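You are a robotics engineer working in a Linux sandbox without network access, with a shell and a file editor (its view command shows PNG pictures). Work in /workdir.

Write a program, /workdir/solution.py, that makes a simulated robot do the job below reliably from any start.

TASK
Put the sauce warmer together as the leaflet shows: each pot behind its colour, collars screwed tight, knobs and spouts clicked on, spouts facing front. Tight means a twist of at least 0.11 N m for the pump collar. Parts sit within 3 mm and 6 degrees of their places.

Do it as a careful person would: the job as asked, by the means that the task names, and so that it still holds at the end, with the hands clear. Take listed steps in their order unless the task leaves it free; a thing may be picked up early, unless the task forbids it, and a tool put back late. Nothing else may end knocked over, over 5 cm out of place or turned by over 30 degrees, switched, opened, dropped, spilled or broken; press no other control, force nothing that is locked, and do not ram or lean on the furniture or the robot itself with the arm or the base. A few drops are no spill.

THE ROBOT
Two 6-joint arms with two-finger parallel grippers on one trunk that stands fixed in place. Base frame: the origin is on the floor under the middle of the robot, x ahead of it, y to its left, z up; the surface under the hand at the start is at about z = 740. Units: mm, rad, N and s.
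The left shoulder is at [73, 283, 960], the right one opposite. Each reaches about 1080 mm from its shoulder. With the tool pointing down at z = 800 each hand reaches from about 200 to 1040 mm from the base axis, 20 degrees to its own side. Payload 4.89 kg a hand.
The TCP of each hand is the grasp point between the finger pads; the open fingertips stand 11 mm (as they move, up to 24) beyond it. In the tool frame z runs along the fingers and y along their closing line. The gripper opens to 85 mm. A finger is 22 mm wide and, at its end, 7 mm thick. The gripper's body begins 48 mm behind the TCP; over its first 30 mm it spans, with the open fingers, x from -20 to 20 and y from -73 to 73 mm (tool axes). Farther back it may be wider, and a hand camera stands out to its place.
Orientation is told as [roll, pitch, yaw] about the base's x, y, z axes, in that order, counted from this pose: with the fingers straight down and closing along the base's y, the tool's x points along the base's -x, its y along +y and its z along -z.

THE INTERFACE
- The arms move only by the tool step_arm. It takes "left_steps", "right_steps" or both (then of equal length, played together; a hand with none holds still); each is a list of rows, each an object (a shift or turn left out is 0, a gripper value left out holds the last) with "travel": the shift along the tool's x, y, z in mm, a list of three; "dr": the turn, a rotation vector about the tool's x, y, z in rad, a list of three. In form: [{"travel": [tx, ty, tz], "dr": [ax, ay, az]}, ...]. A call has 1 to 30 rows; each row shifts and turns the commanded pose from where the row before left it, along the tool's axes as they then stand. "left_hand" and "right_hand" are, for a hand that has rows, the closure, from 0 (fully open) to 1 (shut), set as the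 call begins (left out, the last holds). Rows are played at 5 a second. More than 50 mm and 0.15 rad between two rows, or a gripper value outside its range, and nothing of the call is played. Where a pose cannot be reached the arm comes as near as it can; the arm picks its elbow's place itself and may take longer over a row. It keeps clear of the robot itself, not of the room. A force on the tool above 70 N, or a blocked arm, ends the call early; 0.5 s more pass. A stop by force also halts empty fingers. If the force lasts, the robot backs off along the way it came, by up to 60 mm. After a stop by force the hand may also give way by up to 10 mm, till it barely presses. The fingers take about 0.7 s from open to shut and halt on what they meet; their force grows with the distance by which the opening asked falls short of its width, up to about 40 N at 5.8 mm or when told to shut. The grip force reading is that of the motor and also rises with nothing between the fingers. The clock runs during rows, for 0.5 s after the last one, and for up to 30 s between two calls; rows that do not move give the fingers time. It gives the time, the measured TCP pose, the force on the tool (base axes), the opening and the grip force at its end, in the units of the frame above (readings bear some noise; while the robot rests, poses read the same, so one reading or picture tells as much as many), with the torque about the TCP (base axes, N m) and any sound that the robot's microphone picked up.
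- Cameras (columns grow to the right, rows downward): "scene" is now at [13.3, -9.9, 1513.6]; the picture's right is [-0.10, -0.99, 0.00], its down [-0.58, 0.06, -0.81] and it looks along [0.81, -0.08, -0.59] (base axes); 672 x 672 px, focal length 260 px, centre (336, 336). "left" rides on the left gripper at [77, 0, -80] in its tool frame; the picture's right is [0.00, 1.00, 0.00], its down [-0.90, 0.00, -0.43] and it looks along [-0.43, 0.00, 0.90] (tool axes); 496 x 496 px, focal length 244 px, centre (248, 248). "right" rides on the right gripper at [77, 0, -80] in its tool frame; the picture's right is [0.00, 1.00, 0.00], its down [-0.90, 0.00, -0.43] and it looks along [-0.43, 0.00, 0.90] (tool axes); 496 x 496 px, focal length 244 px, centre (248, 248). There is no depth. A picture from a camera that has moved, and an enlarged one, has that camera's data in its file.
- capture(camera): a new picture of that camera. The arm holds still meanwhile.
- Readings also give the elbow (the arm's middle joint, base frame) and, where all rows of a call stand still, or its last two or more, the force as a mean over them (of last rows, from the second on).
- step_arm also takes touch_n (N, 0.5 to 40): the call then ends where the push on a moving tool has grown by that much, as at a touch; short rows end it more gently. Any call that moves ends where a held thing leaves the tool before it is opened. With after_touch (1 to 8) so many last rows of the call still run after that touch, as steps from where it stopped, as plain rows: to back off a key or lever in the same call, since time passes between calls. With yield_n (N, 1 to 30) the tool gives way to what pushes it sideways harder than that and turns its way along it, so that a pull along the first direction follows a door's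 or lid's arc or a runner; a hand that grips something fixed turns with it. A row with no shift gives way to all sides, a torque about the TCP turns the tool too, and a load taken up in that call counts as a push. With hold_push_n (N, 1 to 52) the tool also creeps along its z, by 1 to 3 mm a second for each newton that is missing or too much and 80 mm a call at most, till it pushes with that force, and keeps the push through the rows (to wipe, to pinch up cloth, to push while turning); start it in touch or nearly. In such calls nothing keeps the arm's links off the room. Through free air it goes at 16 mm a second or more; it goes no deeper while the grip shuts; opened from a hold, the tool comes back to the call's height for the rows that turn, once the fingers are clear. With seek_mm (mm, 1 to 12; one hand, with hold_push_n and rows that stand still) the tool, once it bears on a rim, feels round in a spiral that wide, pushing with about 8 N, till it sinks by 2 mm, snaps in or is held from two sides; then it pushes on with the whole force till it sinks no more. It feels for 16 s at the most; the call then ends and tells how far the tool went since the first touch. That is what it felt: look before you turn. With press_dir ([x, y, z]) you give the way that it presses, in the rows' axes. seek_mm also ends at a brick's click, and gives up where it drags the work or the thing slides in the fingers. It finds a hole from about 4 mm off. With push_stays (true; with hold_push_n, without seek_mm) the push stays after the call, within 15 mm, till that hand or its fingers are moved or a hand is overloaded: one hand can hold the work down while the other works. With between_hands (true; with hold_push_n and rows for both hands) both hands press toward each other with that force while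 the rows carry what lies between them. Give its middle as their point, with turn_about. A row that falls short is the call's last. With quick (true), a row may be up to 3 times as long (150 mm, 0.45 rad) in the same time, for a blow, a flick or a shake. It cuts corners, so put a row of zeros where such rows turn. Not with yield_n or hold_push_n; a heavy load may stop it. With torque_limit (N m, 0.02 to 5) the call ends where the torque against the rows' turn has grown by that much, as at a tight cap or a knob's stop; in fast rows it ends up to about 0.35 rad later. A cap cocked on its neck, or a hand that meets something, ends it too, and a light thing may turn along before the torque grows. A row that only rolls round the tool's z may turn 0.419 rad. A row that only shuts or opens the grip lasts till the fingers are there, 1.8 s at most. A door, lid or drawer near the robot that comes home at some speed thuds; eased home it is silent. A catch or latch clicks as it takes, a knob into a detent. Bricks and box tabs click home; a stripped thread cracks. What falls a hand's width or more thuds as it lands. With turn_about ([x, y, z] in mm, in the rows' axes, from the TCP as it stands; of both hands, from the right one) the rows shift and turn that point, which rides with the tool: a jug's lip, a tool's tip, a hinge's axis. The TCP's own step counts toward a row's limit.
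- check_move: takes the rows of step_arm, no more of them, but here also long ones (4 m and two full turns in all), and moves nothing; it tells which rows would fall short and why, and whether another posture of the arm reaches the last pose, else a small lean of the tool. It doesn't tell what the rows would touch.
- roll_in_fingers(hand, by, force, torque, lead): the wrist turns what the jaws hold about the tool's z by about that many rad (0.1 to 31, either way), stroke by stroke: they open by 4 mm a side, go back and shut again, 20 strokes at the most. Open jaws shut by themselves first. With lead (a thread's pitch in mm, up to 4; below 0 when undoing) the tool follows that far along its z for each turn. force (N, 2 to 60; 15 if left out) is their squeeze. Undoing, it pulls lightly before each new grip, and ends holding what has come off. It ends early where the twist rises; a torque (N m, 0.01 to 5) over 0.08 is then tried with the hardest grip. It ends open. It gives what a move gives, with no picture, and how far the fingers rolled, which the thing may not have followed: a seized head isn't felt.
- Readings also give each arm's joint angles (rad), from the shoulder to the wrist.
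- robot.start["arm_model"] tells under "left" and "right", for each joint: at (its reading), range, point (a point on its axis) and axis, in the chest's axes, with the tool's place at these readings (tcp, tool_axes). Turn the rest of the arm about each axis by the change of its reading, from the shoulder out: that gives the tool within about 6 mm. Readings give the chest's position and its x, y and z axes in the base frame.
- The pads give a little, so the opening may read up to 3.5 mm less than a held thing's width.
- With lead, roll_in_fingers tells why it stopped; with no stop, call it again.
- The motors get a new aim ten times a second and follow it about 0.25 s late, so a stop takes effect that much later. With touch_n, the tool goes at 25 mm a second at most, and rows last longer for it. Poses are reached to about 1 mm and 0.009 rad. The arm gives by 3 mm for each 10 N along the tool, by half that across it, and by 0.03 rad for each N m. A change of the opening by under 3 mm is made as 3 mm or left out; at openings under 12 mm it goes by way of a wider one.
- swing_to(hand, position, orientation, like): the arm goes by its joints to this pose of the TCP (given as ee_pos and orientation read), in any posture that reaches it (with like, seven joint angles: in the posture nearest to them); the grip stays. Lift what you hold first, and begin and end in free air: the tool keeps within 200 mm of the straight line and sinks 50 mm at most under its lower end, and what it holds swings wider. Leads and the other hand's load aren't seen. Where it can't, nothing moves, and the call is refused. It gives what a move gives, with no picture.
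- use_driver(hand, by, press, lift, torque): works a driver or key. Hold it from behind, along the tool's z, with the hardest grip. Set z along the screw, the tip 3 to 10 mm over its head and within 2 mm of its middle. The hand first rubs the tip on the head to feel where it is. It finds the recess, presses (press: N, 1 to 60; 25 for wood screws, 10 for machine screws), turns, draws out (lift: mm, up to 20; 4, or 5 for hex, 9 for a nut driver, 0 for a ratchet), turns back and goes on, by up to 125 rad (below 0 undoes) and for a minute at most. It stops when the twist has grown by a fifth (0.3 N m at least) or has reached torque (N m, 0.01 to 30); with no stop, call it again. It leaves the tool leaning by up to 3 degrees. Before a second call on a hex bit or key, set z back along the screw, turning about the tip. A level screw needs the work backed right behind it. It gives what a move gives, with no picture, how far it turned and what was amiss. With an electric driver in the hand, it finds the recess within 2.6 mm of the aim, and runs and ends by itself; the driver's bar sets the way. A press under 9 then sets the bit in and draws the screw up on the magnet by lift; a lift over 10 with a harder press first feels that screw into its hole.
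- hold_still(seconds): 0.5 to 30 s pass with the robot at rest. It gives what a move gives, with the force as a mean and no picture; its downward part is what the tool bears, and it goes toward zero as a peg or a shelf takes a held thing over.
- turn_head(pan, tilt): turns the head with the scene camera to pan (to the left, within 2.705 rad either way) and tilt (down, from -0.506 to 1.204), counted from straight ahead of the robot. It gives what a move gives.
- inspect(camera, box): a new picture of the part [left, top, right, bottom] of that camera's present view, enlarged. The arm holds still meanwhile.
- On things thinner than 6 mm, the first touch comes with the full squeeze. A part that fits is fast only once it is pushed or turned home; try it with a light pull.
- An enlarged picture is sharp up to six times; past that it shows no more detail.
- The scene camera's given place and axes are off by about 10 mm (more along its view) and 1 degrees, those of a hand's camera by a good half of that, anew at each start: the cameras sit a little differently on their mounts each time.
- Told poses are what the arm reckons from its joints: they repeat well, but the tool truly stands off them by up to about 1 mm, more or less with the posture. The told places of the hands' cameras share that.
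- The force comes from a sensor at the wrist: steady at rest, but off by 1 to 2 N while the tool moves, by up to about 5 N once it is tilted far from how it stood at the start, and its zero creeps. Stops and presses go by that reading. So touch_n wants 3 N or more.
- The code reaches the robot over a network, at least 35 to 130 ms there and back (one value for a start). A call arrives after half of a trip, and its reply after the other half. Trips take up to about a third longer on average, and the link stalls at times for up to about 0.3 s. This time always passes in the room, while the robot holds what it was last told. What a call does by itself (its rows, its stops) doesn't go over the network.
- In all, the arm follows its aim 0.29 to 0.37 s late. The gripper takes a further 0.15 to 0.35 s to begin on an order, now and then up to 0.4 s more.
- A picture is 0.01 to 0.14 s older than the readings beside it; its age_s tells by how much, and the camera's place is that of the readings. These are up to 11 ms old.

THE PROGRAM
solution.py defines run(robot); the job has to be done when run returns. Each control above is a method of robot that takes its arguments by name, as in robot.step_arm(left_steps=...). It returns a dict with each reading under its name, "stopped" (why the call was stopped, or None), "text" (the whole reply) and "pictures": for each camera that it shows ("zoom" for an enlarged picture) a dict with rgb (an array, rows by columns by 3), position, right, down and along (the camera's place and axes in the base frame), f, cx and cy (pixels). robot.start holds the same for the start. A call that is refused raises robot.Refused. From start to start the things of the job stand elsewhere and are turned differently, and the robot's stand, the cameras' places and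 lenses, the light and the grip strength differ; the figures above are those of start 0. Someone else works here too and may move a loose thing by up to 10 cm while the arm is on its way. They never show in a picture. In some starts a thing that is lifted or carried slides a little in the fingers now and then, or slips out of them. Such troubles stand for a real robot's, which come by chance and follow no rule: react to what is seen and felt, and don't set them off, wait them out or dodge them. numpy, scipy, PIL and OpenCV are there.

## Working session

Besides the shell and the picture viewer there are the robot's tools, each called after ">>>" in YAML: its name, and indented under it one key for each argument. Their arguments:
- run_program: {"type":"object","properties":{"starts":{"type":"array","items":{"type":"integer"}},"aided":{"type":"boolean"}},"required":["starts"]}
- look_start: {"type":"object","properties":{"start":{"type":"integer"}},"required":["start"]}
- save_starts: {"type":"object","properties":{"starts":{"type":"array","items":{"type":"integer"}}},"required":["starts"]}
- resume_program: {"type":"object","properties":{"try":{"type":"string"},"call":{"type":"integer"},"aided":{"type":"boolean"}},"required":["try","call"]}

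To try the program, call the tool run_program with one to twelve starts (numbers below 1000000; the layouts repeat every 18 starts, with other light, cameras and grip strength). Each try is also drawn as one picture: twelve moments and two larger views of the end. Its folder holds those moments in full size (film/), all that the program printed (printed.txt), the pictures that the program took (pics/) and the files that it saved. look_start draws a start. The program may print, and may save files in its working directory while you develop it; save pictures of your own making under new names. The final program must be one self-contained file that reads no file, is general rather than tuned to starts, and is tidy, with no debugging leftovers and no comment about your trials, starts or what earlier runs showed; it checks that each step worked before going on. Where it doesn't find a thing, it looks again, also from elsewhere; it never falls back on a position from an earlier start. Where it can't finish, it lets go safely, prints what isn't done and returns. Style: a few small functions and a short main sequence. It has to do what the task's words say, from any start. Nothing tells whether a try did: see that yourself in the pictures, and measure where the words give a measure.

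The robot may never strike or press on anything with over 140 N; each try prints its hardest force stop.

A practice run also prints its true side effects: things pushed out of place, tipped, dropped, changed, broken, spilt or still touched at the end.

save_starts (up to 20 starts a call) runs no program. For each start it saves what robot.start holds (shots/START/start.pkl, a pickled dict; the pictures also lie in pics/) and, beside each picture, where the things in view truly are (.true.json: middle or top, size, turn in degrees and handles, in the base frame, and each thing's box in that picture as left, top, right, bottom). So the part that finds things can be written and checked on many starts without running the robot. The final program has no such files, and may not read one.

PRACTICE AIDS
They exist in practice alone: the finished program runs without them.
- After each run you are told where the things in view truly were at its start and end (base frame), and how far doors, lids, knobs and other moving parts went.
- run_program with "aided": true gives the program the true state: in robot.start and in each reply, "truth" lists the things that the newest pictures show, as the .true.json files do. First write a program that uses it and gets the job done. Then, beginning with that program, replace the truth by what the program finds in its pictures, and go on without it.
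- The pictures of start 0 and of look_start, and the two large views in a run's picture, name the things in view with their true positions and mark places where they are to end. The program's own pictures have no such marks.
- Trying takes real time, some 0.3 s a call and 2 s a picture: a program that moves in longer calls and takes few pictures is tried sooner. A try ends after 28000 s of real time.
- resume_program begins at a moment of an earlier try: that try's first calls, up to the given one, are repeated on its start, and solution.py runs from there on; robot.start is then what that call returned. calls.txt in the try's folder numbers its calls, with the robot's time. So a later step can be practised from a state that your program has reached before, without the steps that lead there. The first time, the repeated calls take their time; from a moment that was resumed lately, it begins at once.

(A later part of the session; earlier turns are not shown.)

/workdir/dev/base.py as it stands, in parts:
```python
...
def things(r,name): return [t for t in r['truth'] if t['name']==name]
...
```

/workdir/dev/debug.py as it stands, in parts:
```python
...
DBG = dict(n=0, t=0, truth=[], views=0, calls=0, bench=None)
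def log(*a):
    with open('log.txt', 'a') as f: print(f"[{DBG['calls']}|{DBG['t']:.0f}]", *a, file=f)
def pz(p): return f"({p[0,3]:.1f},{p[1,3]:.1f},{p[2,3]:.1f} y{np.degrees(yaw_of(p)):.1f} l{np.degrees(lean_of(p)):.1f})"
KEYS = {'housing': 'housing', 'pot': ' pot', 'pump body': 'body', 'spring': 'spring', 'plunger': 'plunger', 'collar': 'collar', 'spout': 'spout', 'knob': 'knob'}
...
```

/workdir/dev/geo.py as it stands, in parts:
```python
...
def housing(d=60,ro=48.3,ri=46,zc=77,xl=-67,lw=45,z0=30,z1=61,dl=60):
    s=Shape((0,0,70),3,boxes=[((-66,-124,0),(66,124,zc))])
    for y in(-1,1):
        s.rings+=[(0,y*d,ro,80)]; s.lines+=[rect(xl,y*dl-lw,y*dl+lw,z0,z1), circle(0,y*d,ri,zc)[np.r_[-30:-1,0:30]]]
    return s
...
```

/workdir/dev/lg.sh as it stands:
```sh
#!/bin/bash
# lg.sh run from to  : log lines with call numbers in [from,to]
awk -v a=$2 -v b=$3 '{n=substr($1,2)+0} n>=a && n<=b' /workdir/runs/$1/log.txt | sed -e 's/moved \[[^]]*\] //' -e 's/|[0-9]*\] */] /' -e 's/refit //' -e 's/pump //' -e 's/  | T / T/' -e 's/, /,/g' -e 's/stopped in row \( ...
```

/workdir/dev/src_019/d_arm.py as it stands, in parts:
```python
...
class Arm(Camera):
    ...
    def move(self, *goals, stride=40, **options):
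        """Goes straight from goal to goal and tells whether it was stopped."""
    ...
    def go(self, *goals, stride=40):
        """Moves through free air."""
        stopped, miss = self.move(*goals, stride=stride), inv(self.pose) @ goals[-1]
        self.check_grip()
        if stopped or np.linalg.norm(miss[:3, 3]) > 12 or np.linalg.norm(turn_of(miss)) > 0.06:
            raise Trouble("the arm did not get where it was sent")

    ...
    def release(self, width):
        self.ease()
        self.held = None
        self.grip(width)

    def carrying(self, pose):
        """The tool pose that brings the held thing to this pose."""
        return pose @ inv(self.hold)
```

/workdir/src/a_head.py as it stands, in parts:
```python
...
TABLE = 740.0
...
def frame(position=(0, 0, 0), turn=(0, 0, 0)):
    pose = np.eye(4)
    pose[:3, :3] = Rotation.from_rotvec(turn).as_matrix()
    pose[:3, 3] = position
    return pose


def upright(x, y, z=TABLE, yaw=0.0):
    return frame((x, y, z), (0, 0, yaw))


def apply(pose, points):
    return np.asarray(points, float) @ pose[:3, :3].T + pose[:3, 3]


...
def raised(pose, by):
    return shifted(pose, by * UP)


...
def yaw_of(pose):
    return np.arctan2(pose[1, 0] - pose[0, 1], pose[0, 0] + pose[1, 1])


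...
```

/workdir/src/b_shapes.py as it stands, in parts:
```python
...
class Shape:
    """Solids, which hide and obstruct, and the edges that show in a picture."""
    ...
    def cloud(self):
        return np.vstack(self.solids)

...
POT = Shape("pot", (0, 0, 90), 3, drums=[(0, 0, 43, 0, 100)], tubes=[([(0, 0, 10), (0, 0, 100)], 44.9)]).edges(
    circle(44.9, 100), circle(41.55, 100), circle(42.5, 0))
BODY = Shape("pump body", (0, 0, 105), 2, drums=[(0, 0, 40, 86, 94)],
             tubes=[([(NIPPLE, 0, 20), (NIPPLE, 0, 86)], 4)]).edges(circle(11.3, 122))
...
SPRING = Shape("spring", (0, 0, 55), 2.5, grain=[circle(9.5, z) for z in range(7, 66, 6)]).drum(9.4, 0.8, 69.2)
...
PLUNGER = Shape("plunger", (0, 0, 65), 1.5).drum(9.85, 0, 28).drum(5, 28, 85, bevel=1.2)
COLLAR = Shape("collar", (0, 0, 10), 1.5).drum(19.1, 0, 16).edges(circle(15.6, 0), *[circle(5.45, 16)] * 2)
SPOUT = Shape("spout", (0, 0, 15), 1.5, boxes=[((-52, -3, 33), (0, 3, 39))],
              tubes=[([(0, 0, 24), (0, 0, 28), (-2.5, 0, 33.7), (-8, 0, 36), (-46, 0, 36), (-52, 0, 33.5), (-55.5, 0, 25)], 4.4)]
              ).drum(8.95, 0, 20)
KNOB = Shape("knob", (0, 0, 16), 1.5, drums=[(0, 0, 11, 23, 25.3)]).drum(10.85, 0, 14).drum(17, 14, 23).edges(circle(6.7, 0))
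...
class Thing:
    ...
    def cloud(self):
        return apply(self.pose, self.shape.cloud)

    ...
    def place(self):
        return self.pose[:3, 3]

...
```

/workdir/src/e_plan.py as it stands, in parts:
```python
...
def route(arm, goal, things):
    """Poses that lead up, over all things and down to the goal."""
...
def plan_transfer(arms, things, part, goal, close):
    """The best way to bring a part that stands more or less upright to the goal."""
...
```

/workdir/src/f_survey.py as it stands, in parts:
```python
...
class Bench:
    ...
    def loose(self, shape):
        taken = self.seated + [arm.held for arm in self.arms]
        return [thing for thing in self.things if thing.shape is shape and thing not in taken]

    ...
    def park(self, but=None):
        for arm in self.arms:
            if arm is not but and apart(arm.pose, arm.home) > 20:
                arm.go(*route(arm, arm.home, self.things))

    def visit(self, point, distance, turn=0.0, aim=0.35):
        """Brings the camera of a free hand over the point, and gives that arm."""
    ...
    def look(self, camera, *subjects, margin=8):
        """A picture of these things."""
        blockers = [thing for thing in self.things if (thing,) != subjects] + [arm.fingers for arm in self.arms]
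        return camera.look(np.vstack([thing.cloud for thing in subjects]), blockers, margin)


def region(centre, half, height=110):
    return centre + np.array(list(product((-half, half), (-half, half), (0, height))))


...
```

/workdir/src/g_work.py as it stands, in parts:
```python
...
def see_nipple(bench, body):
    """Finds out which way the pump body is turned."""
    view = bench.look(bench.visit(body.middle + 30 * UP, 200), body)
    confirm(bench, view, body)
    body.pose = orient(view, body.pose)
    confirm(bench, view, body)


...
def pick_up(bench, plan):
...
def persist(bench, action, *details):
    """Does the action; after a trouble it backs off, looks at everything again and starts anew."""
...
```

View /workdir/dev/m.png

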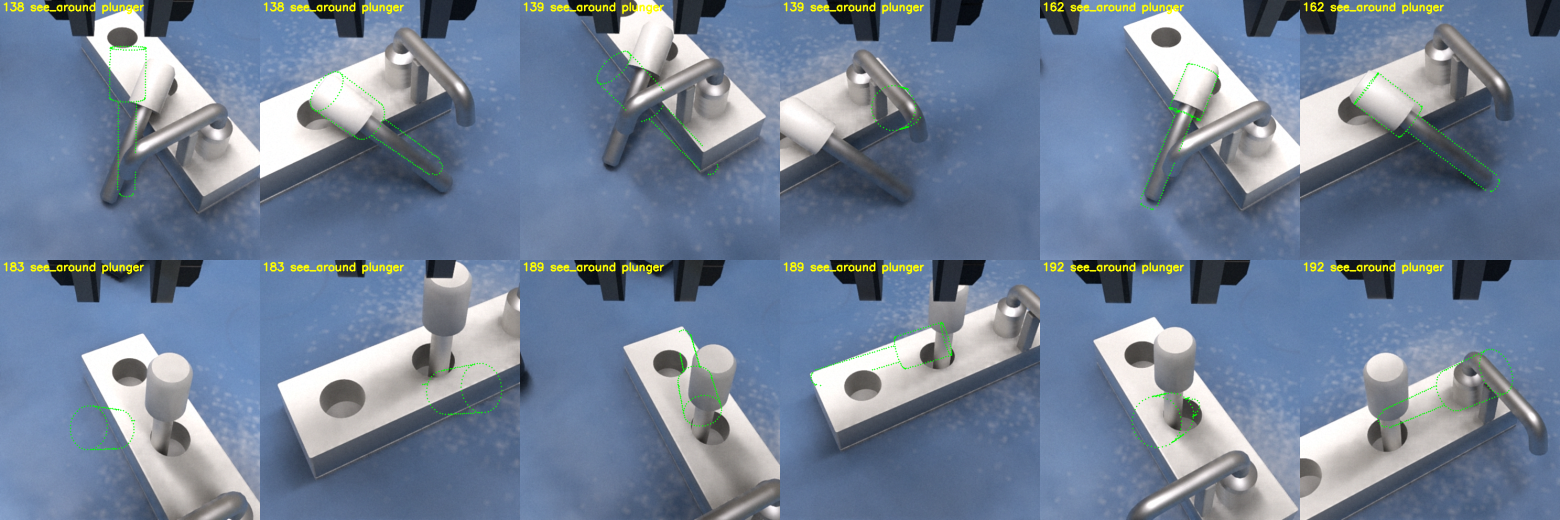

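```bash
cd /workdir; cat dev/x_data.py; cat dev/f5.py; grep -H "see_around" runs/021*/log.txt runs/019*/log.txt | wc -l;  dev/lg.sh 021_start15 0 2000 | grep "DROP\|TROUBLE\|TRUTH review plunger\|see_around" | head -24 | cut -c1-150
```

```text
RNG = np.random.default_rng()
def pack(v): return dict(png=cv2.imencode('.png', v.rgb.astype('u1'))[1], f=v.f, centre=v.centre, camera=v.camera, blockers=[(b.shape.name, b.shape.boxes if b.shape.name == 'hand' else None, b.pose) for b in v.blockers])
def drop_one(bench, shape, well, n):
    step = STEPS[shape]; part = min(bench.loose(shape), key=lambda t: -t.place[1] * well.y)
    goal = raised(entry(well, STEPS[BODY if BODY not in well.parts else SPRING]), 0)
    plan = plan_transfer(bench.arms, bench.things, part, goal, well.parts.values())
    pick_up(bench, plan); arm = plan.arm
    way = route(arm, arm.carrying(raised(goal, HOVER) @ frame(turn=plan.spin * UP)), bench.things)
    k = int(RNG.integers(0, max(2, len(way) - 3))) if RNG.random() < 0.6 else 0
    arm.go(*(way[:k + 1] if k else [raised(arm.pose, RNG.uniform(1, 60))]))
    at = part.pose.copy(); w = arm.opening
    arm.move(arm.pose @ frame((RNG.uniform(-15, 15), RNG.uniform(-15, 15), 0), (0, RNG.uniform(-.1, .1), 0)), stride=8, **{arm.name + '_hand': float(1 - (w + 8) / 85)})
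    arm.held = None; bench.things.remove(part); arm.move(raised(arm.pose, 40)); bench.park()
    bench.head.robot.capture(camera='scene'); scene = list(DBG['truth'])
    centre = np.r_[apply(at, shape.cloud).mean(0)[:2], TABLE]
    head = bench.head.look(region(centre, 165), bench.things, margin=0)
    arm = bench.visit(centre, 320, aim=0.1)
    over = arm.look(region(centre, 140, 50), bench.things + [arm.fingers], margin=0)
    bench.head.robot.capture(camera=arm.name); scene += list(DBG['truth'])
    known = [t.middle for t in bench.things if t.shape is shape] + DBG.setdefault('gone' + shape.name, [])
    ts = [t for t in scene if KEYS[shape.name] in t['name'] and all(np.hypot(*(np.array(t['centre']) - m)[:2]) > 22 for m in known)]
    if not ts: log('LOST', shape.name, pz(at)); return
    t = min(ts, key=lambda t: np.linalg.norm(t['centre'] - centre)); DBG['gone' + shape.name].append(np.array(t['centre']))
    log('FELL', shape.name, pz(at), '->', t['centre'], t['foot_top_z'], 'y', t['yaw'], 'l', t['tilt'], 'dist', round(np.hypot(*(t['centre'] - centre)[:2])))
    close = []
    if t['centre'][2] > 700:
        c = np.array(t['centre']) + RNG.normal(0, 4, 3); likely = Thing(shape, frame(c - shape.cloud.mean(0)))
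        close = [bench.look(bench.visit(c, 230, turn), likely, margin=30) for turn in (0.8, -0.8)]
    pickle.dump(dict(shape=shape.name, at=at, truth=t, scene=scene, centre=centre, things=[(x.shape.name, x.pose) for x in bench.things], views=[pack(v) for v in [over, head] + close]), open(f'fall_{n}.pkl', 'wb'))
def _run(robot):
    bench = Bench(robot); persist(bench, survey); n = 0
    for step, well in product([STEPS[POT], STEPS[BODY]], bench.wells):
        if step.shape is BODY and well.name == 'right' and RNG.random() < 0.6: continue
        with suppress(Trouble): install(bench, step, well)
    for shape, well in product([BODY, SPRING, PLUNGER, COLLAR, SPOUT, KNOB], bench.wells):
        if shape in well.parts or not bench.loose(shape): continue
        n += 1
        try: drop_one(bench, shape, well, n)
        except Exception as e:
            log('skip', shape.name, repr(e))
            for arm in bench.arms:
                arm.held = None; arm.release(54); arm.move(raised(arm.pose, 40))
    bench.park()
exec(open('/workdir/dev/falls.py').read().rsplit('if __name__',1)[0])
H={k:h for p in (0,1) for k,h in pickle.load(open(f'/tmp/hits{p}.pkl','rb')).items()}
N,K,D=eval(sys.argv[2])
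def ray_err(view,p,c): return np.linalg.norm(view.project(p)-view.project(c))/view.scale(c)
for i,d in enumerate(falls()):
  if i%2!=int(sys.argv[1]) or d['shape'] is SPRING and len(sys.argv)>3: continue
  row=[]
  for k in (0,1):
    if (d['name'],k) not in H: continue
    v=d['views'][k]; sh=d['shape']; t0=time.time()
    others=[np.array(t['centre']) for t in d['scene'] if sh.name.split()[-1] in t['name'] and np.linalg.norm(t['centre']-d['c'])>15]
    taken=Relief([o for o in d['things'] if o.shape is not BLOCK or sh not in (PLUNGER,SPOUT)],0)
    found=[Thing(sh,p) for p in H[d['name'],k] if all(ray_err(v,centre_of(sh,p),o)>22 for o in others)]
    found=[t for t in found if np.mean(taken.headroom(t.cloud) < -5) < 0.25]
    for rank in range(6):
        if not found: row.append('none'); break
        alike=[t for t in found if np.linalg.norm(t.middle-found[0].middle)<25]; found=[t for t in found if t not in alike]
        if ray_err(v,centre_of(sh,alike[0].pose),d['c'])<25:
            guesses=[shifted(t.pose, depth * unit(v.eye - t.middle)) for t in alike[:N:K] for depth in D]
            if sh in (COLLAR,KNOB): guesses+=[shifted(t,alike[0].middle-Thing(sh,t).middle) for t in (frame(),frame(turn=(np.pi,0,0)))]
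            vs=[v]+d['views'][2:]
            fits=[settle(vs,sh,g,5,20) for g in guesses]; q,p=max(((q*exposure(vs,sh,p),p) for q,p in fits),key=first)
            row.append(f"rank {rank} q{q:.2f} err {np.linalg.norm(centre_of(sh,p)-d['c']):4.1f} l{np.degrees(lean_of(p)):4.0f} {time.time()-t0:2.0f}s |"); break
    else: row.append('miss |')
  if row: print(f"{d['name']:10s}{d['shape'].name:10s} l{d['truth']['tilt']:<4}",*row,flush=True)
764
[99] see_around body 27 (977.9,-43.0,739.9 y-146.1 l0.1) q0.89 Td(-0.1,-1.0,-0.1) y-146 l0
[234] DROP plunger (842.9,-68.1,786.7 y-4.3 l0.6)
[236] !!! TROUBLE the fingers do not hold the plunger
[240] TRUTH review plunger [909.0,236.0,874.0] [832.0,917.0] y -102.0 l 0
[240] TRUTH review plunger [872.0,-100.0,765.0] [733.0,797.0] y -176.0 l 121
[262] see_around plunger 85 (802.0,-83.7,767.2 y62.5 l111.0) q0.36 Td(-50.7,50.9,-13.1) y-86 l121
[266] see_around plunger 86 (836.2,2.3,746.0 y-115.6 l66.4) q0.30 Td(-53.6,67.7,-2.0) y-86 l121
[272] see_around plunger 88 (827.0,-110.1,739.6 y113.1 l52.9) q0.38 Td(-58.8,20.8,0.2) y-86 l121
[276] see_around plunger 89 (816.6,-94.2,831.1 y8.6 l139.9) q0.40 Td(-28.1,8.1,33.7) y-86 l121
[282] see_around plunger 91 (568.9,1.5,792.6 y34.7 l133.5) q0.49 Td(-277.6,118.8,-1.7) y-86 l121
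[286] see_around plunger 92 (612.4,-74.9,736.9 y-147.1 l38.4) q0.47 Td(-282.3,11.7,5.2) y-86 l121
[293] see_around plunger 94 (1039.6,7.8,741.0 y170.2 l25.3) q0.24 Td(149.5,105.9,14.4) y-86 l121
[297] see_around plunger 95 (876.4,112.9,923.3 y-161.5 l138.2) q0.27 Td(-59.9,-130.6,17.6) y-12 l0
[303] see_around plunger 97 (840.6,-68.9,760.7 y22.5 l22.1) q0.31 Td(-16.6,37.1,35.1) y-86 l121
[307] see_around plunger 98 (1023.3,114.9,760.6 y-81.0 l100.9) q0.38 Td(122.8,-161.9,-121.4) y-12 l0
[314] see_around plunger 100 (689.1,-372.8,735.1 y22.5 l45.9) q0.26 Td(-154.7,-261.0,-0.3) y-86 l121
[318] see_around plunger 101 (663.8,-338.8,818.2 y-20.2 l139.8) q0.11 Td(-182.6,-248.7,20.8) y-86 l121
[324] see_around plunger 103 (826.8,153.9,828.7 y-106.0 l105.6) q0.36 Td(-92.8,-121.7,-56.8) y-12 l0
[328] see_around plunger 104 (806.4,38.2,821.4 y77.4 l91.4) q0.47 Td(-93.3,-156.3,-53.6) y-12 l0
[334] see_around plunger 106 (1118.1,-358.4,753.5 y145.8 l24.0) q0.15 Td(232.7,-247.5,27.3) y-86 l121
[338] see_around plunger 107 (1008.4,-362.6,756.9 y0.3 l90.2) q0.28 Td(178.9,-262.4,-8.3) y-86 l121
[345] see_around plunger 109 (950.3,145.3,842.8 y63.2 l114.0) q0.33 Td(58.1,-55.7,-48.5) y-12 l0
[349] see_around plunger 110 (1064.7,317.5,734.8 y146.6 l26.2) q0.39 Td(139.6,91.2,-101.1) y-12 l0
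[355] see_around plunger 112 (569.1,-247.4,796.9 y43.3 l137.4) q0.50 Td(-282.2,-127.5,0.6) y-86 l121
```

```bash
cd /workdir; cp -r src dev/src_021; cat > dev/x_data2.py <<'EOF'
RNG = np.random.default_rng()
def pack(v): return dict(png=cv2.imencode('.png', v.rgb.astype('u1'))[1], f=v.f, centre=v.centre, camera=v.camera, blockers=[(b.shape.name, b.shape.boxes if b.shape.name == 'hand' else None, b.pose) for b in v.blockers])
def drop_one(bench, shape, well, n):
    part = min(bench.loose(shape), key=lambda t: -t.place[1] * well.y)
    if shape is BODY: see_nipple(bench, part)
    plan = plan_transfer(bench.arms, bench.things, part, part.pose, [])
    pick_up(bench, plan); arm = plan.arm
    high = RNG.random() < 0.55
    if high:
        way = route(arm, arm.carrying(upright(*bench.housing.place[:2], 900, yaw_of(part.pose))), bench.things)
        arm.go(*way[:int(RNG.integers(1, 5))])
    at = part.pose.copy(); w = arm.opening
    arm.move(arm.pose @ frame((RNG.uniform(-3, 3), RNG.uniform(-3, 3), -4)), stride=8, **{arm.name + '_hand': float(1 - (w + 8) / 85)})
    arm.held = None; bench.things.remove(part); arm.move(raised(arm.pose, 40)); bench.park()
    bench.head.robot.capture(camera='scene'); scene = list(DBG['truth'])
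    centre = np.r_[apply(at, shape.cloud).mean(0)[:2], TABLE]
    head = bench.head.look(region(centre, 165), bench.things, margin=0); wide = []
    for turn in (0.8, 0, -0.8):
        arm = bench.visit(centre, 320, turn, aim=0.1)
        wide.append(arm.look(region(centre, 140, 50), bench.things + [arm.fingers], margin=0))
        if not turn: bench.head.robot.capture(camera=arm.name); scene += list(DBG['truth'])
    known = [t.middle for t in bench.things if t.shape is shape] + DBG.setdefault('gone' + shape.name, [])
    ts = [t for t in scene if KEYS[shape.name] in t['name'] and all(np.hypot(*(np.array(t['centre']) - m)[:2]) > 22 for m in known)]
    if not ts: log('LOST', shape.name, pz(at)); return
    t = min(ts, key=lambda t: np.linalg.norm(t['centre'] - centre)); DBG['gone' + shape.name].append(np.array(t['centre']))
    log('FELL', shape.name, 'high' if high else 'low', pz(at), '->', t['centre'], t['foot_top_z'], 'y', t['yaw'], 'l', t['tilt'], 'dist', round(np.hypot(*(t['centre'] - centre)[:2])))
    close = []
    if t['centre'][2] > 700:
        c = np.array(t['centre']) + RNG.normal(0, 4, 3); likely = Thing(shape, frame(c - shape.cloud.mean(0)))
        close = [bench.look(bench.visit(c, 230, turn), likely, margin=30) for turn in (-0.8, 0.8)]
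    pickle.dump(dict(shape=shape.name, high=high, at=at, truth=t, scene=scene, centre=centre, things=[(x.shape.name, x.pose) for x in bench.things], views=[pack(v) for v in [wide[1], head] + close + wide[::2]]), open(f'fall_{n}.pkl', 'wb'))
    if shape in (POT, BODY, SPRING) and t['centre'][2] > 700:
        c = t['centre']
        if t['tilt'] < 5: bench.things.append(Thing(Shape('x', drums=[(0, 0, {POT: 45, BODY: 48}.get(shape, 10), 0, t['foot_top_z'][1] - TABLE)]), upright(c[0], c[1])))
        else: bench.things.append(Thing(Shape('x', drums=[(0, 0, {SPRING: 30}.get(shape, 65), 0, t['foot_top_z'][1] - TABLE)]), upright(c[0], c[1])))
def pack(v): return dict(png=cv2.imencode('.png', v.rgb.astype('u1'))[1], f=v.f, centre=v.centre, camera=v.camera, blockers=[(b.shape.name, b.shape.boxes if b.shape.name == 'hand' else None, b.pose) for b in v.blockers if b.shape.name != 'x'])
def _run(robot):
    bench = Bench(robot); persist(bench, survey); n = 0
    for shape, well in product([PLUNGER, SPOUT, KNOB, COLLAR, SPRING, BODY, POT], bench.wells):
        if not bench.loose(shape) or (shape in (COLLAR, POT) and RNG.random() < 0.4): continue
        n += 1
        try: drop_one(bench, shape, well, n)
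        except Exception as e:
            log('skip', shape.name, repr(e))
            for arm in bench.arms:
                arm.held = None; arm.release(54); arm.move(raised(arm.pose, 40))
    bench.park()
EOF
cat dev/build.sh; dev/build.sh dev/x_data2.py
```

```text
#!/bin/bash
cd /workdir; if [ "$1" = final ]; then cat src/[a-z]_*.py > solution.py; else cat src/[a-z]_*.py dev/debug.py $1 > solution.py; fi; python3 -c "import ast;ast.parse(open('solution.py').read())" && wc -l solution.py
1579 solution.py
```

>>> run_program:
  starts: [1,3,5,6,7,8,10,11]
  aided: true

```text
start 1: the program ran to its end; ended at 435 s after 244 calls; force stops 0; side effects: warmer pump on the floor; picture: runs/022_start1/film.png
truly, at the start (base frame, mm): sauce warmer housing middle [867.0, 182.0, 780.0], turned -103.0 degrees; brown sauce pot middle [858.0, -41.0, 790.0], turned -93.0 degrees; pump body middle [778.0, 619.0, 801.0], turned 167.0 degrees; pump spring middle [724.0, 163.0, 775.0], turned 110.0 degrees; plunger middle [757.0, 430.0, 786.0], turned -84.0 degrees; orange sauce pot middle [870.0, 441.0, 790.0], turned -73.0 degrees; pump body middle [867.0, -175.0, 801.0], turned -1.0 degrees; pump spring middle [637.0, 127.0, 775.0], turned 64.0 degrees; plunger middle [736.0, -99.0, 786.0], turned -84.0 degrees; pump collar middle [673.0, 278.0, 748.0], turned 54.0 degrees; spout middle [726.0, 479.0, 785.0], turned -84.0 degrees; pump knob middle [649.0, 365.0, 753.0], turned -113.0 degrees; pump collar middle [641.0, 192.0, 748.0], turned -123.0 degrees; spout middle [716.0, -154.0, 785.0], turned -84.0 degrees; pump knob middle [641.0, -6.0, 753.0], turned -20.0 degrees; draining block middle [736.0, -99.0, 768.0], turned -84.0 degrees
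truly, at the end (base frame, mm): sauce warmer housing middle [867.0, 182.0, 780.0], turned -103.0 degrees; brown sauce pot middle [858.0, -41.0, 790.0], turned -93.0 degrees; pump spring middle [713.0, 202.0, 750.0], turned 43.0 degrees; plunger middle [757.0, 428.0, 786.0], turned -83.0 degrees; orange sauce pot middle [870.0, 441.0, 790.0], turned -73.0 degrees; pump body middle [867.0, -174.0, 801.0], turned -1.0 degrees; pump spring middle [638.0, 127.0, 775.0], turned 49.0 degrees; plunger middle [736.0, -99.0, 786.0], turned -82.0 degrees; pump collar middle [673.0, 278.0, 748.0], turned 54.0 degrees; spout middle [698.0, 448.0, 748.0], turned 26.0 degrees; pump knob middle [671.0, 342.0, 753.0], turned -113.0 degrees; pump collar middle [641.0, 192.0, 748.0], turned -123.0 degrees; spout middle [725.0, -153.0, 775.0], turned -86.0 degrees; pump knob middle [686.0, 43.0, 753.0], turned -21.0 degrees

start 3: the program ran to its end; ended at 581 s after 339 calls; force stops 0; side effects: none; picture: runs/022_start3/film.png
truly, at the start (base frame, mm): sauce warmer housing middle [861.0, 172.0, 780.0], turned -79.0 degrees; brown sauce pot middle [877.0, -53.0, 790.0], turned 67.0 degrees; pump body middle [907.0, 559.0, 801.0], turned 152.0 degrees; pump spring middle [617.0, 431.0, 775.0], turned -72.0 degrees; plunger middle [794.0, 466.0, 786.0], turned -88.0 degrees; orange sauce pot middle [902.0, 378.0, 790.0], turned -93.0 degrees; pump body middle [746.0, -262.0, 801.0], turned -121.0 degrees; pump spring middle [681.0, -150.0, 775.0], turned 23.0 degrees; plunger middle [756.0, -61.0, 786.0], turned -97.0 degrees; pump collar middle [654.0, 201.0, 748.0], turned -117.0 degrees; spout middle [766.0, 517.0, 785.0], turned -88.0 degrees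; pump knob middle [636.0, 262.0, 753.0], turned -80.0 degrees; pump collar middle [633.0, 78.0, 748.0], turned 24.0 degrees; spout middle [724.0, -109.0, 785.0], turned -97.0 degrees; pump knob middle [655.0, 5.0, 753.0], turned -60.0 degrees; draining block middle [756.0, -61.0, 768.0], turned -97.0 degrees
truly, at the end (base frame, mm): sauce warmer housing middle [861.0, 172.0, 780.0], turned -79.0 degrees; brown sauce pot middle [867.0, -29.0, 790.0], turned 120.0 degrees; pump body middle [898.0, 461.0, 777.0], turned 157.0 degrees; pump spring middle [642.0, 405.0, 775.0], turned -100.0 degrees; plunger middle [783.0, 466.0, 786.0], turned -90.0 degrees; orange sauce pot middle [905.0, 353.0, 790.0], turned -89.0 degrees; pump body middle [746.0, -263.0, 801.0], turned -126.0 degrees; pump spring middle [657.0, -114.0, 750.0], turned 33.0 degrees; plunger middle [812.0, -100.0, 749.0], turned 2.0 degrees; pump collar middle [627.0, 223.0, 748.0], turned -146.0 degrees; spout middle [756.0, 521.0, 780.0], turned -97.0 degrees; pump knob middle [633.0, 263.0, 753.0], turned -83.0 degrees; pump collar middle [636.0, 85.0, 748.0], turned 21.0 degrees; spout middle [732.0, -112.0, 775.0], turned -93.0 degrees; pump knob middle [679.0, 26.0, 753.0], turned -72.0 degrees

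start 5: the program ran to its end; ended at 627 s after 355 calls; force stops 0; side effects: warmer pump on the floor; picture: runs/022_start5/film.png
truly, at the start (base frame, mm): sauce warmer housing middle [822.0, 74.0, 780.0], turned -84.0 degrees; brown sauce pot middle [834.0, -163.0, 790.0], turned -82.0 degrees; pump body middle [930.0, 479.0, 801.0], turned 6.0 degrees; pump spring middle [640.0, 46.0, 775.0], turned -142.0 degrees; plunger middle [775.0, 388.0, 786.0], turned -88.0 degrees; orange sauce pot middle [884.0, 344.0, 790.0], turned -80.0 degrees; pump body middle [979.0, -290.0, 801.0], turned -53.0 degrees; pump spring middle [780.0, -274.0, 775.0], turned -154.0 degrees; plunger middle [726.0, -201.0, 786.0], turned -93.0 degrees; pump collar middle [673.0, 102.0, 748.0], turned -100.0 degrees; spout middle [747.0, 439.0, 785.0], turned -88.0 degrees; pump knob middle [627.0, 213.0, 753.0], turned -99.0 degrees; pump collar middle [698.0, 18.0, 748.0], turned -79.0 degrees; spout middle [697.0, -251.0, 785.0], turned -93.0 degrees; pump knob middle [692.0, -80.0, 753.0], turned -95.0 degrees; draining block middle [726.0, -201.0, 768.0], turned -93.0 degrees
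truly, at the end (base frame, mm): sauce warmer housing middle [822.0, 74.0, 780.0], turned -84.0 degrees; brown sauce pot middle [841.0, -189.0, 790.0], turned -81.0 degrees; pump spring middle [598.0, -18.0, 749.0], turned 87.0 degrees; plunger middle [775.0, 388.0, 786.0], turned -87.0 degrees; orange sauce pot middle [886.0, 349.0, 790.0], turned -80.0 degrees; pump body middle [976.0, -292.0, 801.0], turned -52.0 degrees; pump spring middle [886.0, -304.0, 750.0], turned 147.0 degrees; plunger middle [725.0, -201.0, 786.0], turned -94.0 degrees; pump collar middle [718.0, 89.0, 748.0], turned -57.0 degrees; spout middle [756.0, 440.0, 775.0], turned -91.0 degrees; pump knob middle [627.0, 216.0, 753.0], turned -104.0 degrees; pump collar middle [683.0, 29.0, 748.0], turned -89.0 degrees; spout middle [704.0, -254.0, 775.0], turned -96.0 degrees; pump knob middle [703.0, -45.0, 755.0], turned 52.0 degrees

start 6: the program ran to its end; ended at 490 s after 282 calls; force stops 0; side effects: none; picture: runs/022_start6/film.png
truly, at the start (base frame, mm): sauce warmer housing middle [864.0, -17.0, 780.0], turned -85.0 degrees; brown sauce pot middle [842.0, -227.0, 790.0], turned -93.0 degrees; pump body middle [940.0, 358.0, 801.0], turned 127.0 degrees; pump spring middle [651.0, 147.0, 775.0], turned -103.0 degrees; plunger middle [765.0, 273.0, 786.0], turned -92.0 degrees; orange sauce pot middle [878.0, 201.0, 790.0], turned -113.0 degrees; pump body middle [932.0, -358.0, 801.0], turned 86.0 degrees; pump spring middle [755.0, 108.0, 775.0], turned 106.0 degrees; plunger middle [749.0, -245.0, 786.0], turned -88.0 degrees; pump collar middle [675.0, 51.0, 748.0], turned 106.0 degrees; spout middle [741.0, 326.0, 785.0], turned -92.0 degrees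; pump knob middle [674.0, 201.0, 753.0], turned -115.0 degrees; pump collar middle [724.0, -36.0, 748.0], turned 23.0 degrees; spout middle [725.0, -298.0, 785.0], turned -88.0 degrees; pump knob middle [682.0, -133.0, 753.0], turned -115.0 degrees; draining block middle [765.0, 273.0, 768.0], turned -92.0 degrees
truly, at the end (base frame, mm): sauce warmer housing middle [864.0, -17.0, 780.0], turned -85.0 degrees; brown sauce pot middle [845.0, -231.0, 790.0], turned -93.0 degrees; pump body middle [920.0, 233.0, 797.0], turned -172.0 degrees; pump spring middle [743.0, 81.0, 750.0], turned -125.0 degrees; plunger middle [765.0, 273.0, 786.0], turned -93.0 degrees; orange sauce pot middle [854.0, 153.0, 790.0], turned -121.0 degrees; pump body middle [931.0, -359.0, 801.0], turned 86.0 degrees; pump spring middle [755.0, 108.0, 775.0], turned 101.0 degrees; plunger middle [749.0, -245.0, 786.0], turned -87.0 degrees; pump collar middle [675.0, 51.0, 748.0], turned 106.0 degrees; spout middle [750.0, 325.0, 775.0], turned -91.0 degrees; pump knob middle [674.0, 197.0, 753.0], turned -117.0 degrees; pump collar middle [724.0, -36.0, 748.0], turned 23.0 degrees; spout middle [719.0, -270.0, 760.0], turned -21.0 degrees; pump knob middle [749.0, -112.0, 757.0], turned -76.0 degrees

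start 7: the program ran to its end; ended at 601 s after 348 calls; force stops 0; side effects: warmer pump on the floor; picture: runs/022_start7/film.png
truly, at the start (base frame, mm): sauce warmer housing middle [819.0, 52.0, 780.0], turned -92.0 degrees; brown sauce pot middle [934.0, -207.0, 790.0], turned -94.0 degrees; pump body middle [677.0, 450.0, 801.0], turned 178.0 degrees; pump spring middle [663.0, 325.0, 775.0], turned -98.0 degrees; plunger middle [778.0, 310.0, 786.0], turned -82.0 degrees; orange sauce pot middle [903.0, 293.0, 790.0], turned -91.0 degrees; pump body middle [879.0, -402.0, 801.0], turned -124.0 degrees; pump spring middle [870.0, -125.0, 775.0], turned -68.0 degrees; plunger middle [777.0, -240.0, 786.0], turned -78.0 degrees; pump collar middle [683.0, 183.0, 748.0], turned 124.0 degrees; spout middle [746.0, 358.0, 785.0], turned -82.0 degrees; pump knob middle [690.0, 274.0, 753.0], turned -69.0 degrees; pump collar middle [692.0, 27.0, 748.0], turned -18.0 degrees; spout middle [762.0, -296.0, 785.0], turned -78.0 degrees; pump knob middle [670.0, -141.0, 753.0], turned 179.0 degrees; draining block middle [777.0, -240.0, 768.0], turned -78.0 degrees
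truly, at the end (base frame, mm): sauce warmer housing middle [819.0, 52.0, 780.0], turned -92.0 degrees; brown sauce pot middle [927.0, -135.0, 790.0], turned -99.0 degrees; pump body middle [641.0, 1195.0, 58.0], turned 92.0 degrees; pump spring middle [616.0, 305.0, 750.0], turned -67.0 degrees; plunger middle [778.0, 310.0, 786.0], turned -82.0 degrees; orange sauce pot middle [903.0, 293.0, 790.0], turned -91.0 degrees; pump body middle [881.0, -403.0, 801.0], turned -124.0 degrees; pump spring middle [857.0, -169.0, 750.0], turned -13.0 degrees; plunger middle [777.0, -240.0, 786.0], turned -78.0 degrees; pump collar middle [701.0, 181.0, 748.0], turned -38.0 degrees; spout middle [719.0, 243.0, 748.0], turned 28.0 degrees; pump knob middle [688.0, 274.0, 753.0], turned -64.0 degrees; pump collar middle [692.0, 27.0, 748.0], turned -18.0 degrees; spout middle [795.0, -380.0, 748.0], turned 110.0 degrees; pump knob middle [669.0, -138.0, 753.0], turned 179.0 degrees

start 8: the program ran to its end; ended at 610 s after 341 calls; force stops 0; side effects: none; picture: runs/022_start8/film.png
truly, at the start (base frame, mm): sauce warmer housing middle [814.0, 127.0, 780.0], turned -87.0 degrees; brown sauce pot middle [862.0, -122.0, 790.0], turned -92.0 degrees; pump body middle [920.0, 474.0, 801.0], turned -9.0 degrees; pump spring middle [925.0, 179.0, 775.0], turned 7.0 degrees; plunger middle [785.0, 354.0, 786.0], turned -98.0 degrees; orange sauce pot middle [891.0, 344.0, 790.0], turned -99.0 degrees; pump body middle [793.0, -277.0, 801.0], turned -179.0 degrees; pump spring middle [709.0, 0.0, 775.0], turned 72.0 degrees; plunger middle [698.0, -127.0, 786.0], turned -108.0 degrees; pump collar middle [661.0, 190.0, 748.0], turned -110.0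 degrees; spout middle [766.0, 409.0, 785.0], turned -98.0 degrees; pump knob middle [718.0, 304.0, 753.0], turned 90.0 degrees; pump collar middle [694.0, 82.0, 748.0], turned -100.0 degrees; spout middle [658.0, -169.0, 785.0], turned -108.0 degrees; pump knob middle [630.0, 80.0, 753.0], turned 60.0 degrees; draining block middle [785.0, 354.0, 768.0], turned -98.0 degrees
truly, at the end (base frame, mm): sauce warmer housing middle [814.0, 127.0, 780.0], turned -87.0 degrees; brown sauce pot middle [862.0, -122.0, 790.0], turned -92.0 degrees; pump body middle [919.0, 475.0, 801.0], turned -9.0 degrees; pump spring middle [926.0, 183.0, 750.0], turned -87.0 degrees; plunger middle [791.0, 290.0, 806.0], turned -98.0 degrees; orange sauce pot middle [891.0, 344.0, 790.0], turned -99.0 degrees; pump body middle [792.0, -278.0, 801.0], turned -179.0 degrees; pump spring middle [753.0, -18.0, 750.0], turned -147.0 degrees; plunger middle [698.0, -128.0, 786.0], turned -108.0 degrees; pump collar middle [657.0, 206.0, 748.0], turned -109.0 degrees; spout middle [772.0, 407.0, 775.0], turned -95.0 degrees; pump knob middle [716.0, 306.0, 753.0], turned 85.0 degrees; pump collar middle [725.0, 119.0, 748.0], turned 28.0 degrees; spout middle [666.0, -172.0, 775.0], turned -108.0 degrees; pump knob middle [620.0, 128.0, 753.0], turned 30.0 degrees

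start 10: the program ran to its end; ended at 613 s after 334 calls; force stops 0; side effects: none; picture: runs/022_start10/film.png
truly, at the start (base frame, mm): sauce warmer housing middle [875.0, 20.0, 780.0], turned -92.0 degrees; brown sauce pot middle [908.0, -197.0, 790.0], turned -93.0 degrees; pump body middle [888.0, 481.0, 801.0], turned -75.0 degrees; pump spring middle [1053.0, 304.0, 775.0], turned -63.0 degrees; plunger middle [794.0, 326.0, 786.0], turned -80.0 degrees; orange sauce pot middle [907.0, 276.0, 790.0], turned -87.0 degrees; pump body middle [977.0, -421.0, 801.0], turned 4.0 degrees; pump spring middle [954.0, -295.0, 775.0], turned 34.0 degrees; plunger middle [777.0, -233.0, 786.0], turned -75.0 degrees; pump collar middle [720.0, 83.0, 748.0], turned -68.0 degrees; spout middle [759.0, 373.0, 785.0], turned -80.0 degrees; pump knob middle [686.0, 215.0, 753.0], turned 2.0 degrees; pump collar middle [737.0, -16.0, 748.0], turned -122.0 degrees; spout middle [765.0, -290.0, 785.0], turned -75.0 degrees; pump knob middle [676.0, -85.0, 753.0], turned -98.0 degrees; draining block middle [794.0, 326.0, 768.0], turned -80.0 degrees
truly, at the end (base frame, mm): sauce warmer housing middle [875.0, 20.0, 780.0], turned -92.0 degrees; brown sauce pot middle [908.0, -197.0, 790.0], turned -93.0 degrees; pump body middle [888.0, 481.0, 801.0], turned -75.0 degrees; pump spring middle [1053.0, 304.0, 775.0], turned -63.0 degrees; plunger middle [793.0, 327.0, 786.0], turned -80.0 degrees; orange sauce pot middle [899.0, 298.0, 790.0], turned -89.0 degrees; pump body middle [976.0, -420.0, 801.0], turned 4.0 degrees; pump spring middle [980.0, -329.0, 750.0], turned 37.0 degrees; plunger middle [777.0, -233.0, 786.0], turned -75.0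 degrees; pump collar middle [660.0, 25.0, 748.0], turned -4.0 degrees; spout middle [767.0, 373.0, 775.0], turned -77.0 degrees; pump knob middle [772.0, 58.0, 753.0], turned -22.0 degrees; pump collar middle [735.0, -18.0, 748.0], turned -123.0 degrees; spout middle [780.0, -304.0, 748.0], turned 37.0 degrees; pump knob middle [724.0, -285.0, 755.0], turned -120.0 degrees

start 11: the program ran to its end; ended at 588 s after 323 calls; force stops 0; side effects: none; picture: runs/022_start11/film.png
truly, at the start (base frame, mm): sauce warmer housing middle [836.0, 102.0, 780.0], turned -79.0 degrees; brown sauce pot middle [890.0, -130.0, 790.0], turned 21.0 degrees; pump body middle [912.0, 467.0, 801.0], turned 59.0 degrees; pump spring middle [613.0, 305.0, 775.0], turned 83.0 degrees; plunger middle [782.0, 392.0, 786.0], turned -99.0 degrees; orange sauce pot middle [901.0, 330.0, 790.0], turned -95.0 degrees; pump body middle [947.0, -282.0, 801.0], turned -129.0 degrees; pump spring middle [801.0, -210.0, 775.0], turned 48.0 degrees; plunger middle [743.0, -137.0, 786.0], turned -91.0 degrees; pump collar middle [699.0, 226.0, 748.0], turned -65.0 degrees; pump knob middle [617.0, 139.0, 753.0], turned -82.0 degrees; pump collar middle [649.0, 15.0, 748.0], turned 163.0 degrees; spout middle [717.0, -188.0, 785.0], turned -91.0 degrees; pump knob middle [655.0, -73.0, 753.0], turned -98.0 degrees; draining block middle [743.0, -137.0, 768.0], turned -91.0 degrees; draining block middle [782.0, 392.0, 768.0], turned -99.0 degrees
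truly, at the end (base frame, mm): sauce warmer housing middle [836.0, 102.0, 780.0], turned -79.0 degrees; brown sauce pot middle [913.0, -182.0, 790.0], turned 29.0 degrees; pump body middle [910.0, 467.0, 801.0], turned 59.0 degrees; pump spring middle [615.0, 306.0, 775.0], turned 99.0 degrees; plunger middle [782.0, 391.0, 786.0], turned -98.0 degrees; orange sauce pot middle [901.0, 330.0, 790.0], turned -95.0 degrees; pump body middle [945.0, -284.0, 801.0], turned -129.0 degrees; pump spring middle [819.0, -162.0, 750.0], turned -160.0 degrees; plunger middle [743.0, -137.0, 786.0], turned -89.0 degrees; pump collar middle [699.0, 226.0, 748.0], turned -65.0 degrees; spout middle [774.0, 449.0, 775.0], turned -105.0 degrees; pump knob middle [620.0, 155.0, 755.0], turned -37.0 degrees; pump collar middle [658.0, 34.0, 748.0], turned 138.0 degrees; spout middle [726.0, -189.0, 775.0], turned -91.0 degrees; pump knob middle [656.0, -73.0, 753.0], turned -91.0 degrees
```

```bash
cd /workdir; grep -h "FELL\|LOST\|skip\|left the tool" runs/022*/log.txt | sed -e 's/^\[[0-9|]*\] //' -e 's/pump //' -e 's/, /,/g' -e 's/\.0\b//g' | awk '{print}' | sort | cut -c1-140
```

```text
   . r 4 [741.9,-189.8,843.1] F [-0.5,-0.2,0] M 0.01 w 0 stopped in row 4 (right hand): the held thing left the tool
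FELL body high (689.3,416.1,876.9 y-92.4 l0.1) -> [641,1195,58] [-30,146] y 92 l 147 dist 776
FELL body high (785.3,585.1,876.9 y-103.1 l0.3) -> [354,850,58] [-30,146] y -75 l 147 dist 505
FELL body high (902.1,525,878.1 y-118.1 l0) -> [898,461,777] [697,858] y 157 l 76 dist 68
FELL body high (929.9,479.3,875.6 y96.7 l0.1) -> [1092,566,38] [-42,119] y -167 l 76 dist 186
FELL body high (940.7,358.1,875 y-142.8 l0.1) -> [920,233,797] [714,881] y -172 l 146 dist 130
FELL body low (792.2,-278.1,769.7 y-88.7 l0.1) -> [792,-278,801] [740,862] y -179 l 0 dist 4
FELL body low (878.4,-403.4,769.4 y-34.6 l0.2) -> [881,-403,801] [740,862] y -124 l 0 dist 7
FELL body low (912.4,466.8,770 y149.2 l0.1) -> [910,467,801] [740,862] y 59 l 0 dist 7
FELL body low (918.3,473.3,769.3 y81.2 l0.2) -> [919,475,801] [740,862] y -9 l 0 dist 6
FELL body low (932.2,-358.7,769.4 y176.5 l0.1) -> [931,-359,801] [740,862] y 86 l 0 dist 6
FELL body low (946.4,-282.3,768.9 y-38.7 l0.1) -> [945,-284,801] [740,862] y -129 l 0 dist 5
FELL body low (977.4,-421.4,769.7 y94.3 l0) -> [976,-420,801] [740,862] y 4 l 0 dist 6
FELL body low (978.6,-289.2,770 y34.3 l0.1) -> [976,-292,801] [740,862] y -52 l 0 dist 1
FELL collar high (648.8,14.4,875.4 y-0.2 l0.1) -> [658,34,748] [740,756] y 138 l 180 dist 21
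FELL collar high (683.4,181.4,874.9 y0.6 l0.1) -> [701,181,748] [740,756] y -38 l 180 dist 17
FELL collar high (693.8,81.4,874.7 y-0.5 l0.1) -> [725,119,748] [740,756] y 28 l 180 dist 49
FELL collar high (718.6,76,875.3 y0.4 l0.1) -> [660,25,748] [740,756] y -4 l 180 dist 78
FELL collar high (722.3,92.7,883.6 y0 l0.5) -> [718,89,748] [740,756] y -57 l 0 dist 6
FELL collar high (747.8,40.6,884.8 y0 l0.2) -> [683,29,748] [740,756] y -89 l 0 dist 66
FELL collar low (632.3,78.9,770 y0 l0) -> [636,85,748] [740,756] y 21 l 0 dist 7
FELL collar low (653.4,202.9,770.1 y0.1 l0.1) -> [627,223,748] [740,756] y -146 l 180 dist 34
FELL collar low (660.1,188.4,770.2 y0.4 l0.1) -> [657,206,748] [740,756] y -109 l 0 dist 18
FELL collar low (737,-17.1,769.3 y0.2 l0.4) -> [735,-18,748] [740,756] y -123 l 0 dist 3
FELL knob high (669.7,-141.9,875.8 y-0.6 l0.4) -> [669,-138,753] [740,766] y 179 l 0 dist 4
FELL knob high (673.3,345.8,877.7 y0.2 l0) -> [671,342,753] [740,766] y -113 l 0 dist 5
FELL knob high (680,27.3,878 y-1.3 l0.1) -> [679,26,753] [740,766] y -72 l 0 dist 2
FELL knob high (682.8,92.9,882.4 y-0.1 l0) -> [620,128,753] [740,766] y 30 l 180 dist 72
FELL knob high (685.9,213.4,875.2 y0.5 l0.5) -> [772,58,753] [740,766] y -22 l 180 dist 177
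FELL knob high (704.7,-70.6,878 y-0.2 l0.1) -> [724,-285,755] [732,778] y -120 l 67 dist 215
FELL knob high (730,-35.8,882.2 y-0.5 l0) -> [703,-45,755] [728,782] y 52 l 67 dist 29
FELL knob low (627.1,213.2,770 y0.1 l0) -> [627,216,753] [740,766] y -104 l 0 dist 3
FELL knob low (635.7,263.1,770.4 y-0.8 l0.2) -> [633,262,753] [740,766] y -83 l 0 dist 3
FELL knob low (654.4,-72.7,769.3 y0.1 l0.4) -> [656,-73,753] [740,766] y -91 l 0 dist 1
FELL knob low (674.5,201.2,769.7 y0.6 l0.1) -> [674,197,753] [740,766] y -117 l 0 dist 4
FELL knob low (689.4,272.5,769.8 y-1.2 l0.1) -> [688,274,753] [740,766] y -64 l 0 dist 2
FELL knob low (718,303.2,769.1 y0.1 l0.2) -> [716,306,753] [740,766] y 85 l 0 dist 4
FELL plunger high (755.1,-58.8,874.9 y-6.9 l0.1) -> [819,-99,749] [734,763] y 19 l 95 dist 75
FELL plunger high (776.1,-239.9,874.6 y11.7 l0.2) -> [777,-240,786] [744,829] y -78 l 0 dist 1
FELL plunger high (792.4,288.3,881.7 y-8 l0.1) -> [792,289,806] [764,849] y -99 l 0 dist 1
FELL plunger high (793.3,466.5,875 y2.3 l0) -> [795,466,786] [744,829] y -83 l 0 dist 2
FELL plunger low (697.7,-128.3,773.6 y-17.8 l0.1) -> [698,-128,786] [744,829] y -108 l 0 dist 0
FELL plunger low (736.3,-98.6,773.7 y6.4 l0.1) -> [736,-99,786] [744,829] y -82 l 0 dist 1
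FELL plunger low (743.3,-136.3,773.8 y-1.1 l0.1) -> [743,-137,786] [744,829] y -89 l 0 dist 1
FELL plunger low (748.3,-245.2,773.2 y2 l0.2) -> [749,-245,786] [744,829] y -87 l 0 dist 0
FELL plunger low (756.7,430.9,774.3 y6.6 l0) -> [758,430,786] [744,829] y -83 l 0 dist 1
FELL plunger low (775.5,388.3,774 y2.2 l0.1) -> [775,388,786] [744,829] y -87 l 0 dist 1
FELL plunger low (778.4,309.2,773.9 y8 l0.3) -> [778,310,786] [744,829] y -82 l 0 dist 1
FELL plunger low (781.8,391.9,774.2 y-9.2 l0.1) -> [782,391,786] [744,829] y -98 l 0 dist 1
FELL plunger low (793.9,326.7,774.1 y10.1 l0.1) -> [793,327,786] [744,829] y -80 l 0 dist 1
FELL pot high (890.2,-130,875 y0.6 l0) -> [913,-182,790] [740,840] y 29 l 0 dist 56
FELL pot high (933.7,-207.8,875.4 y0.2 l0.2) -> [927,-135,790] [740,840] y -99 l 0 dist 73
FELL pot low (841.4,-227.5,768.9 y0.4 l0.1) -> [845,-231,790] [740,840] y -93 l 0 dist 4
FELL pot low (877.1,-52,769.8 y0 l0.2) -> [867,-29,790] [740,840] y 120 l 0 dist 26
FELL pot low (884.6,344.2,769.3 y-0.6 l0) -> [886,349,790] [740,840] y -80 l 0 dist 5
FELL pot low (906.4,276.8,769 y0.3 l0.1) -> [899,298,790] [740,840] y -89 l 0 dist 23
FELL spout high (722.9,-252.4,874.6 y-3.1 l0) -> [704,-254,775] [737,813] y -96 l 80 dist 13
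FELL spout high (761.5,-265.7,877.5 y2.2 l0) -> [719,-270,760] [734,785] y -21 l 90 dist 37
FELL spout high (781.1,292.4,880.4 y7.9 l0.1) -> [719,243,748] [734,763] y 27 l 105 dist 75
FELL spout high (790.3,405.1,875.2 y-8.1 l0.6) -> [772,407,775] [737,812] y -95 l 80 dist 13
FELL spout low (750.9,482,794.5 y6.5 l0.5) -> [734,483,775] [737,813] y -86 l 79 dist 11
FELL spout low (772.6,440.5,794.2 y2 l0.2) -> [756,440,775] [736,813] y -91 l 78 dist 11
FELL spout low (786.3,-292,793.4 y11.5 l0.5) -> [795,-380,748] [734,763] y 110 l 105 dist 88
FELL spout low (789.3,443.8,793.8 y-9.2 l0.5) -> [774,449,775] [736,813] y -105 l 78 dist 11
FELL spout low (790.6,-284.6,793.7 y14.7 l0.1) -> [780,-304,748] [734,763] y 37 l 105 dist 19
FELL spout low (790.7,518.3,793.9 y2.2 l0.1) -> [761,520,780] [747,813] y -92 l 23 dist 24
FELL spring high (640.3,406.2,876.7 y-0.1 l0.3) -> [642,405,775] [740,810] y -100 l 0 dist 2
FELL spring high (662.9,324.8,874 y0 l0.2) -> [616,305,750] [739,760] y -67 l 90 dist 51
FELL spring high (704.6,105.6,880.5 y-0 l0.1) -> [743,81,750] [736,763] y -125 l 90 dist 45
FELL spring high (748.1,165.9,879.1 y0 l0.2) -> [713,202,750] [738,761] y 43 l 90 dist 51
FELL spring high (924.7,178,874.3 y0 l0.1) -> [926,183,750] [737,762] y -87 l 90 dist 5
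FELL spring low (612.4,305.5,770.1 y-0 l0.1) -> [615,306,775] [740,810] y 99 l 0 dist 2
FELL spring low (708.2,-0.8,770.4 y0 l0.1) -> [753,-18,750] [738,761] y -147 l 90 dist 48
FELL spring low (780.1,-272.5,770.1 y-0 l0.6) -> [886,-304,750] [737,763] y 147 l 90 dist 110
FELL spring low (800.6,-210.2,770.2 y-0 l0.5) -> [819,-162,750] [739,760] y -160 l 90 dist 51
FELL spring low (870.6,-125.8,770.2 y0 l0.3) -> [857,-169,750] [736,763] y -13 l 90 dist 46
FELL spring low (955,-295.1,769.9 y-0 l0.3) -> [980,-329,750] [738,761] y 37 l 90 dist 42
skip body Trouble('there is no clear way for the arm')
skip body Trouble('there is no clear way for the arm')
skip body Trouble('there is no clear way for the arm')
skip knob Trouble('the knob is not where it was')
skip knob Trouble('there is no clear way for the arm')
skip knob Trouble('there is no clear way for the arm')
skip plunger Trouble('there is no clear way for the arm')
skip plunger Trouble('there is no clear way for the arm')
skip plunger Trouble('there is no clear way for the arm')
skip pot Trouble('the pot is not where it was')
skip pot Trouble('there is no clear way for the arm')
skip spout Trouble('the fingers do not hold the spout')
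skip spout Trouble('there is no clear way for the arm')
skip spout Trouble('there is no clear way for the arm')
skip spout Trouble('there is no clear way for the arm')
skip spout Trouble('there is no clear way for the arm')
skip spout Trouble('there is no clear way for the arm')
skip spring Trouble('the spring is not where it was')
skip spring Trouble('the spring is not where it was')
skip spring Trouble('there is no clear way for the arm')
skip spring Trouble('there is no clear way for the arm')
skip spring Trouble('there is no clear way for the arm')
```

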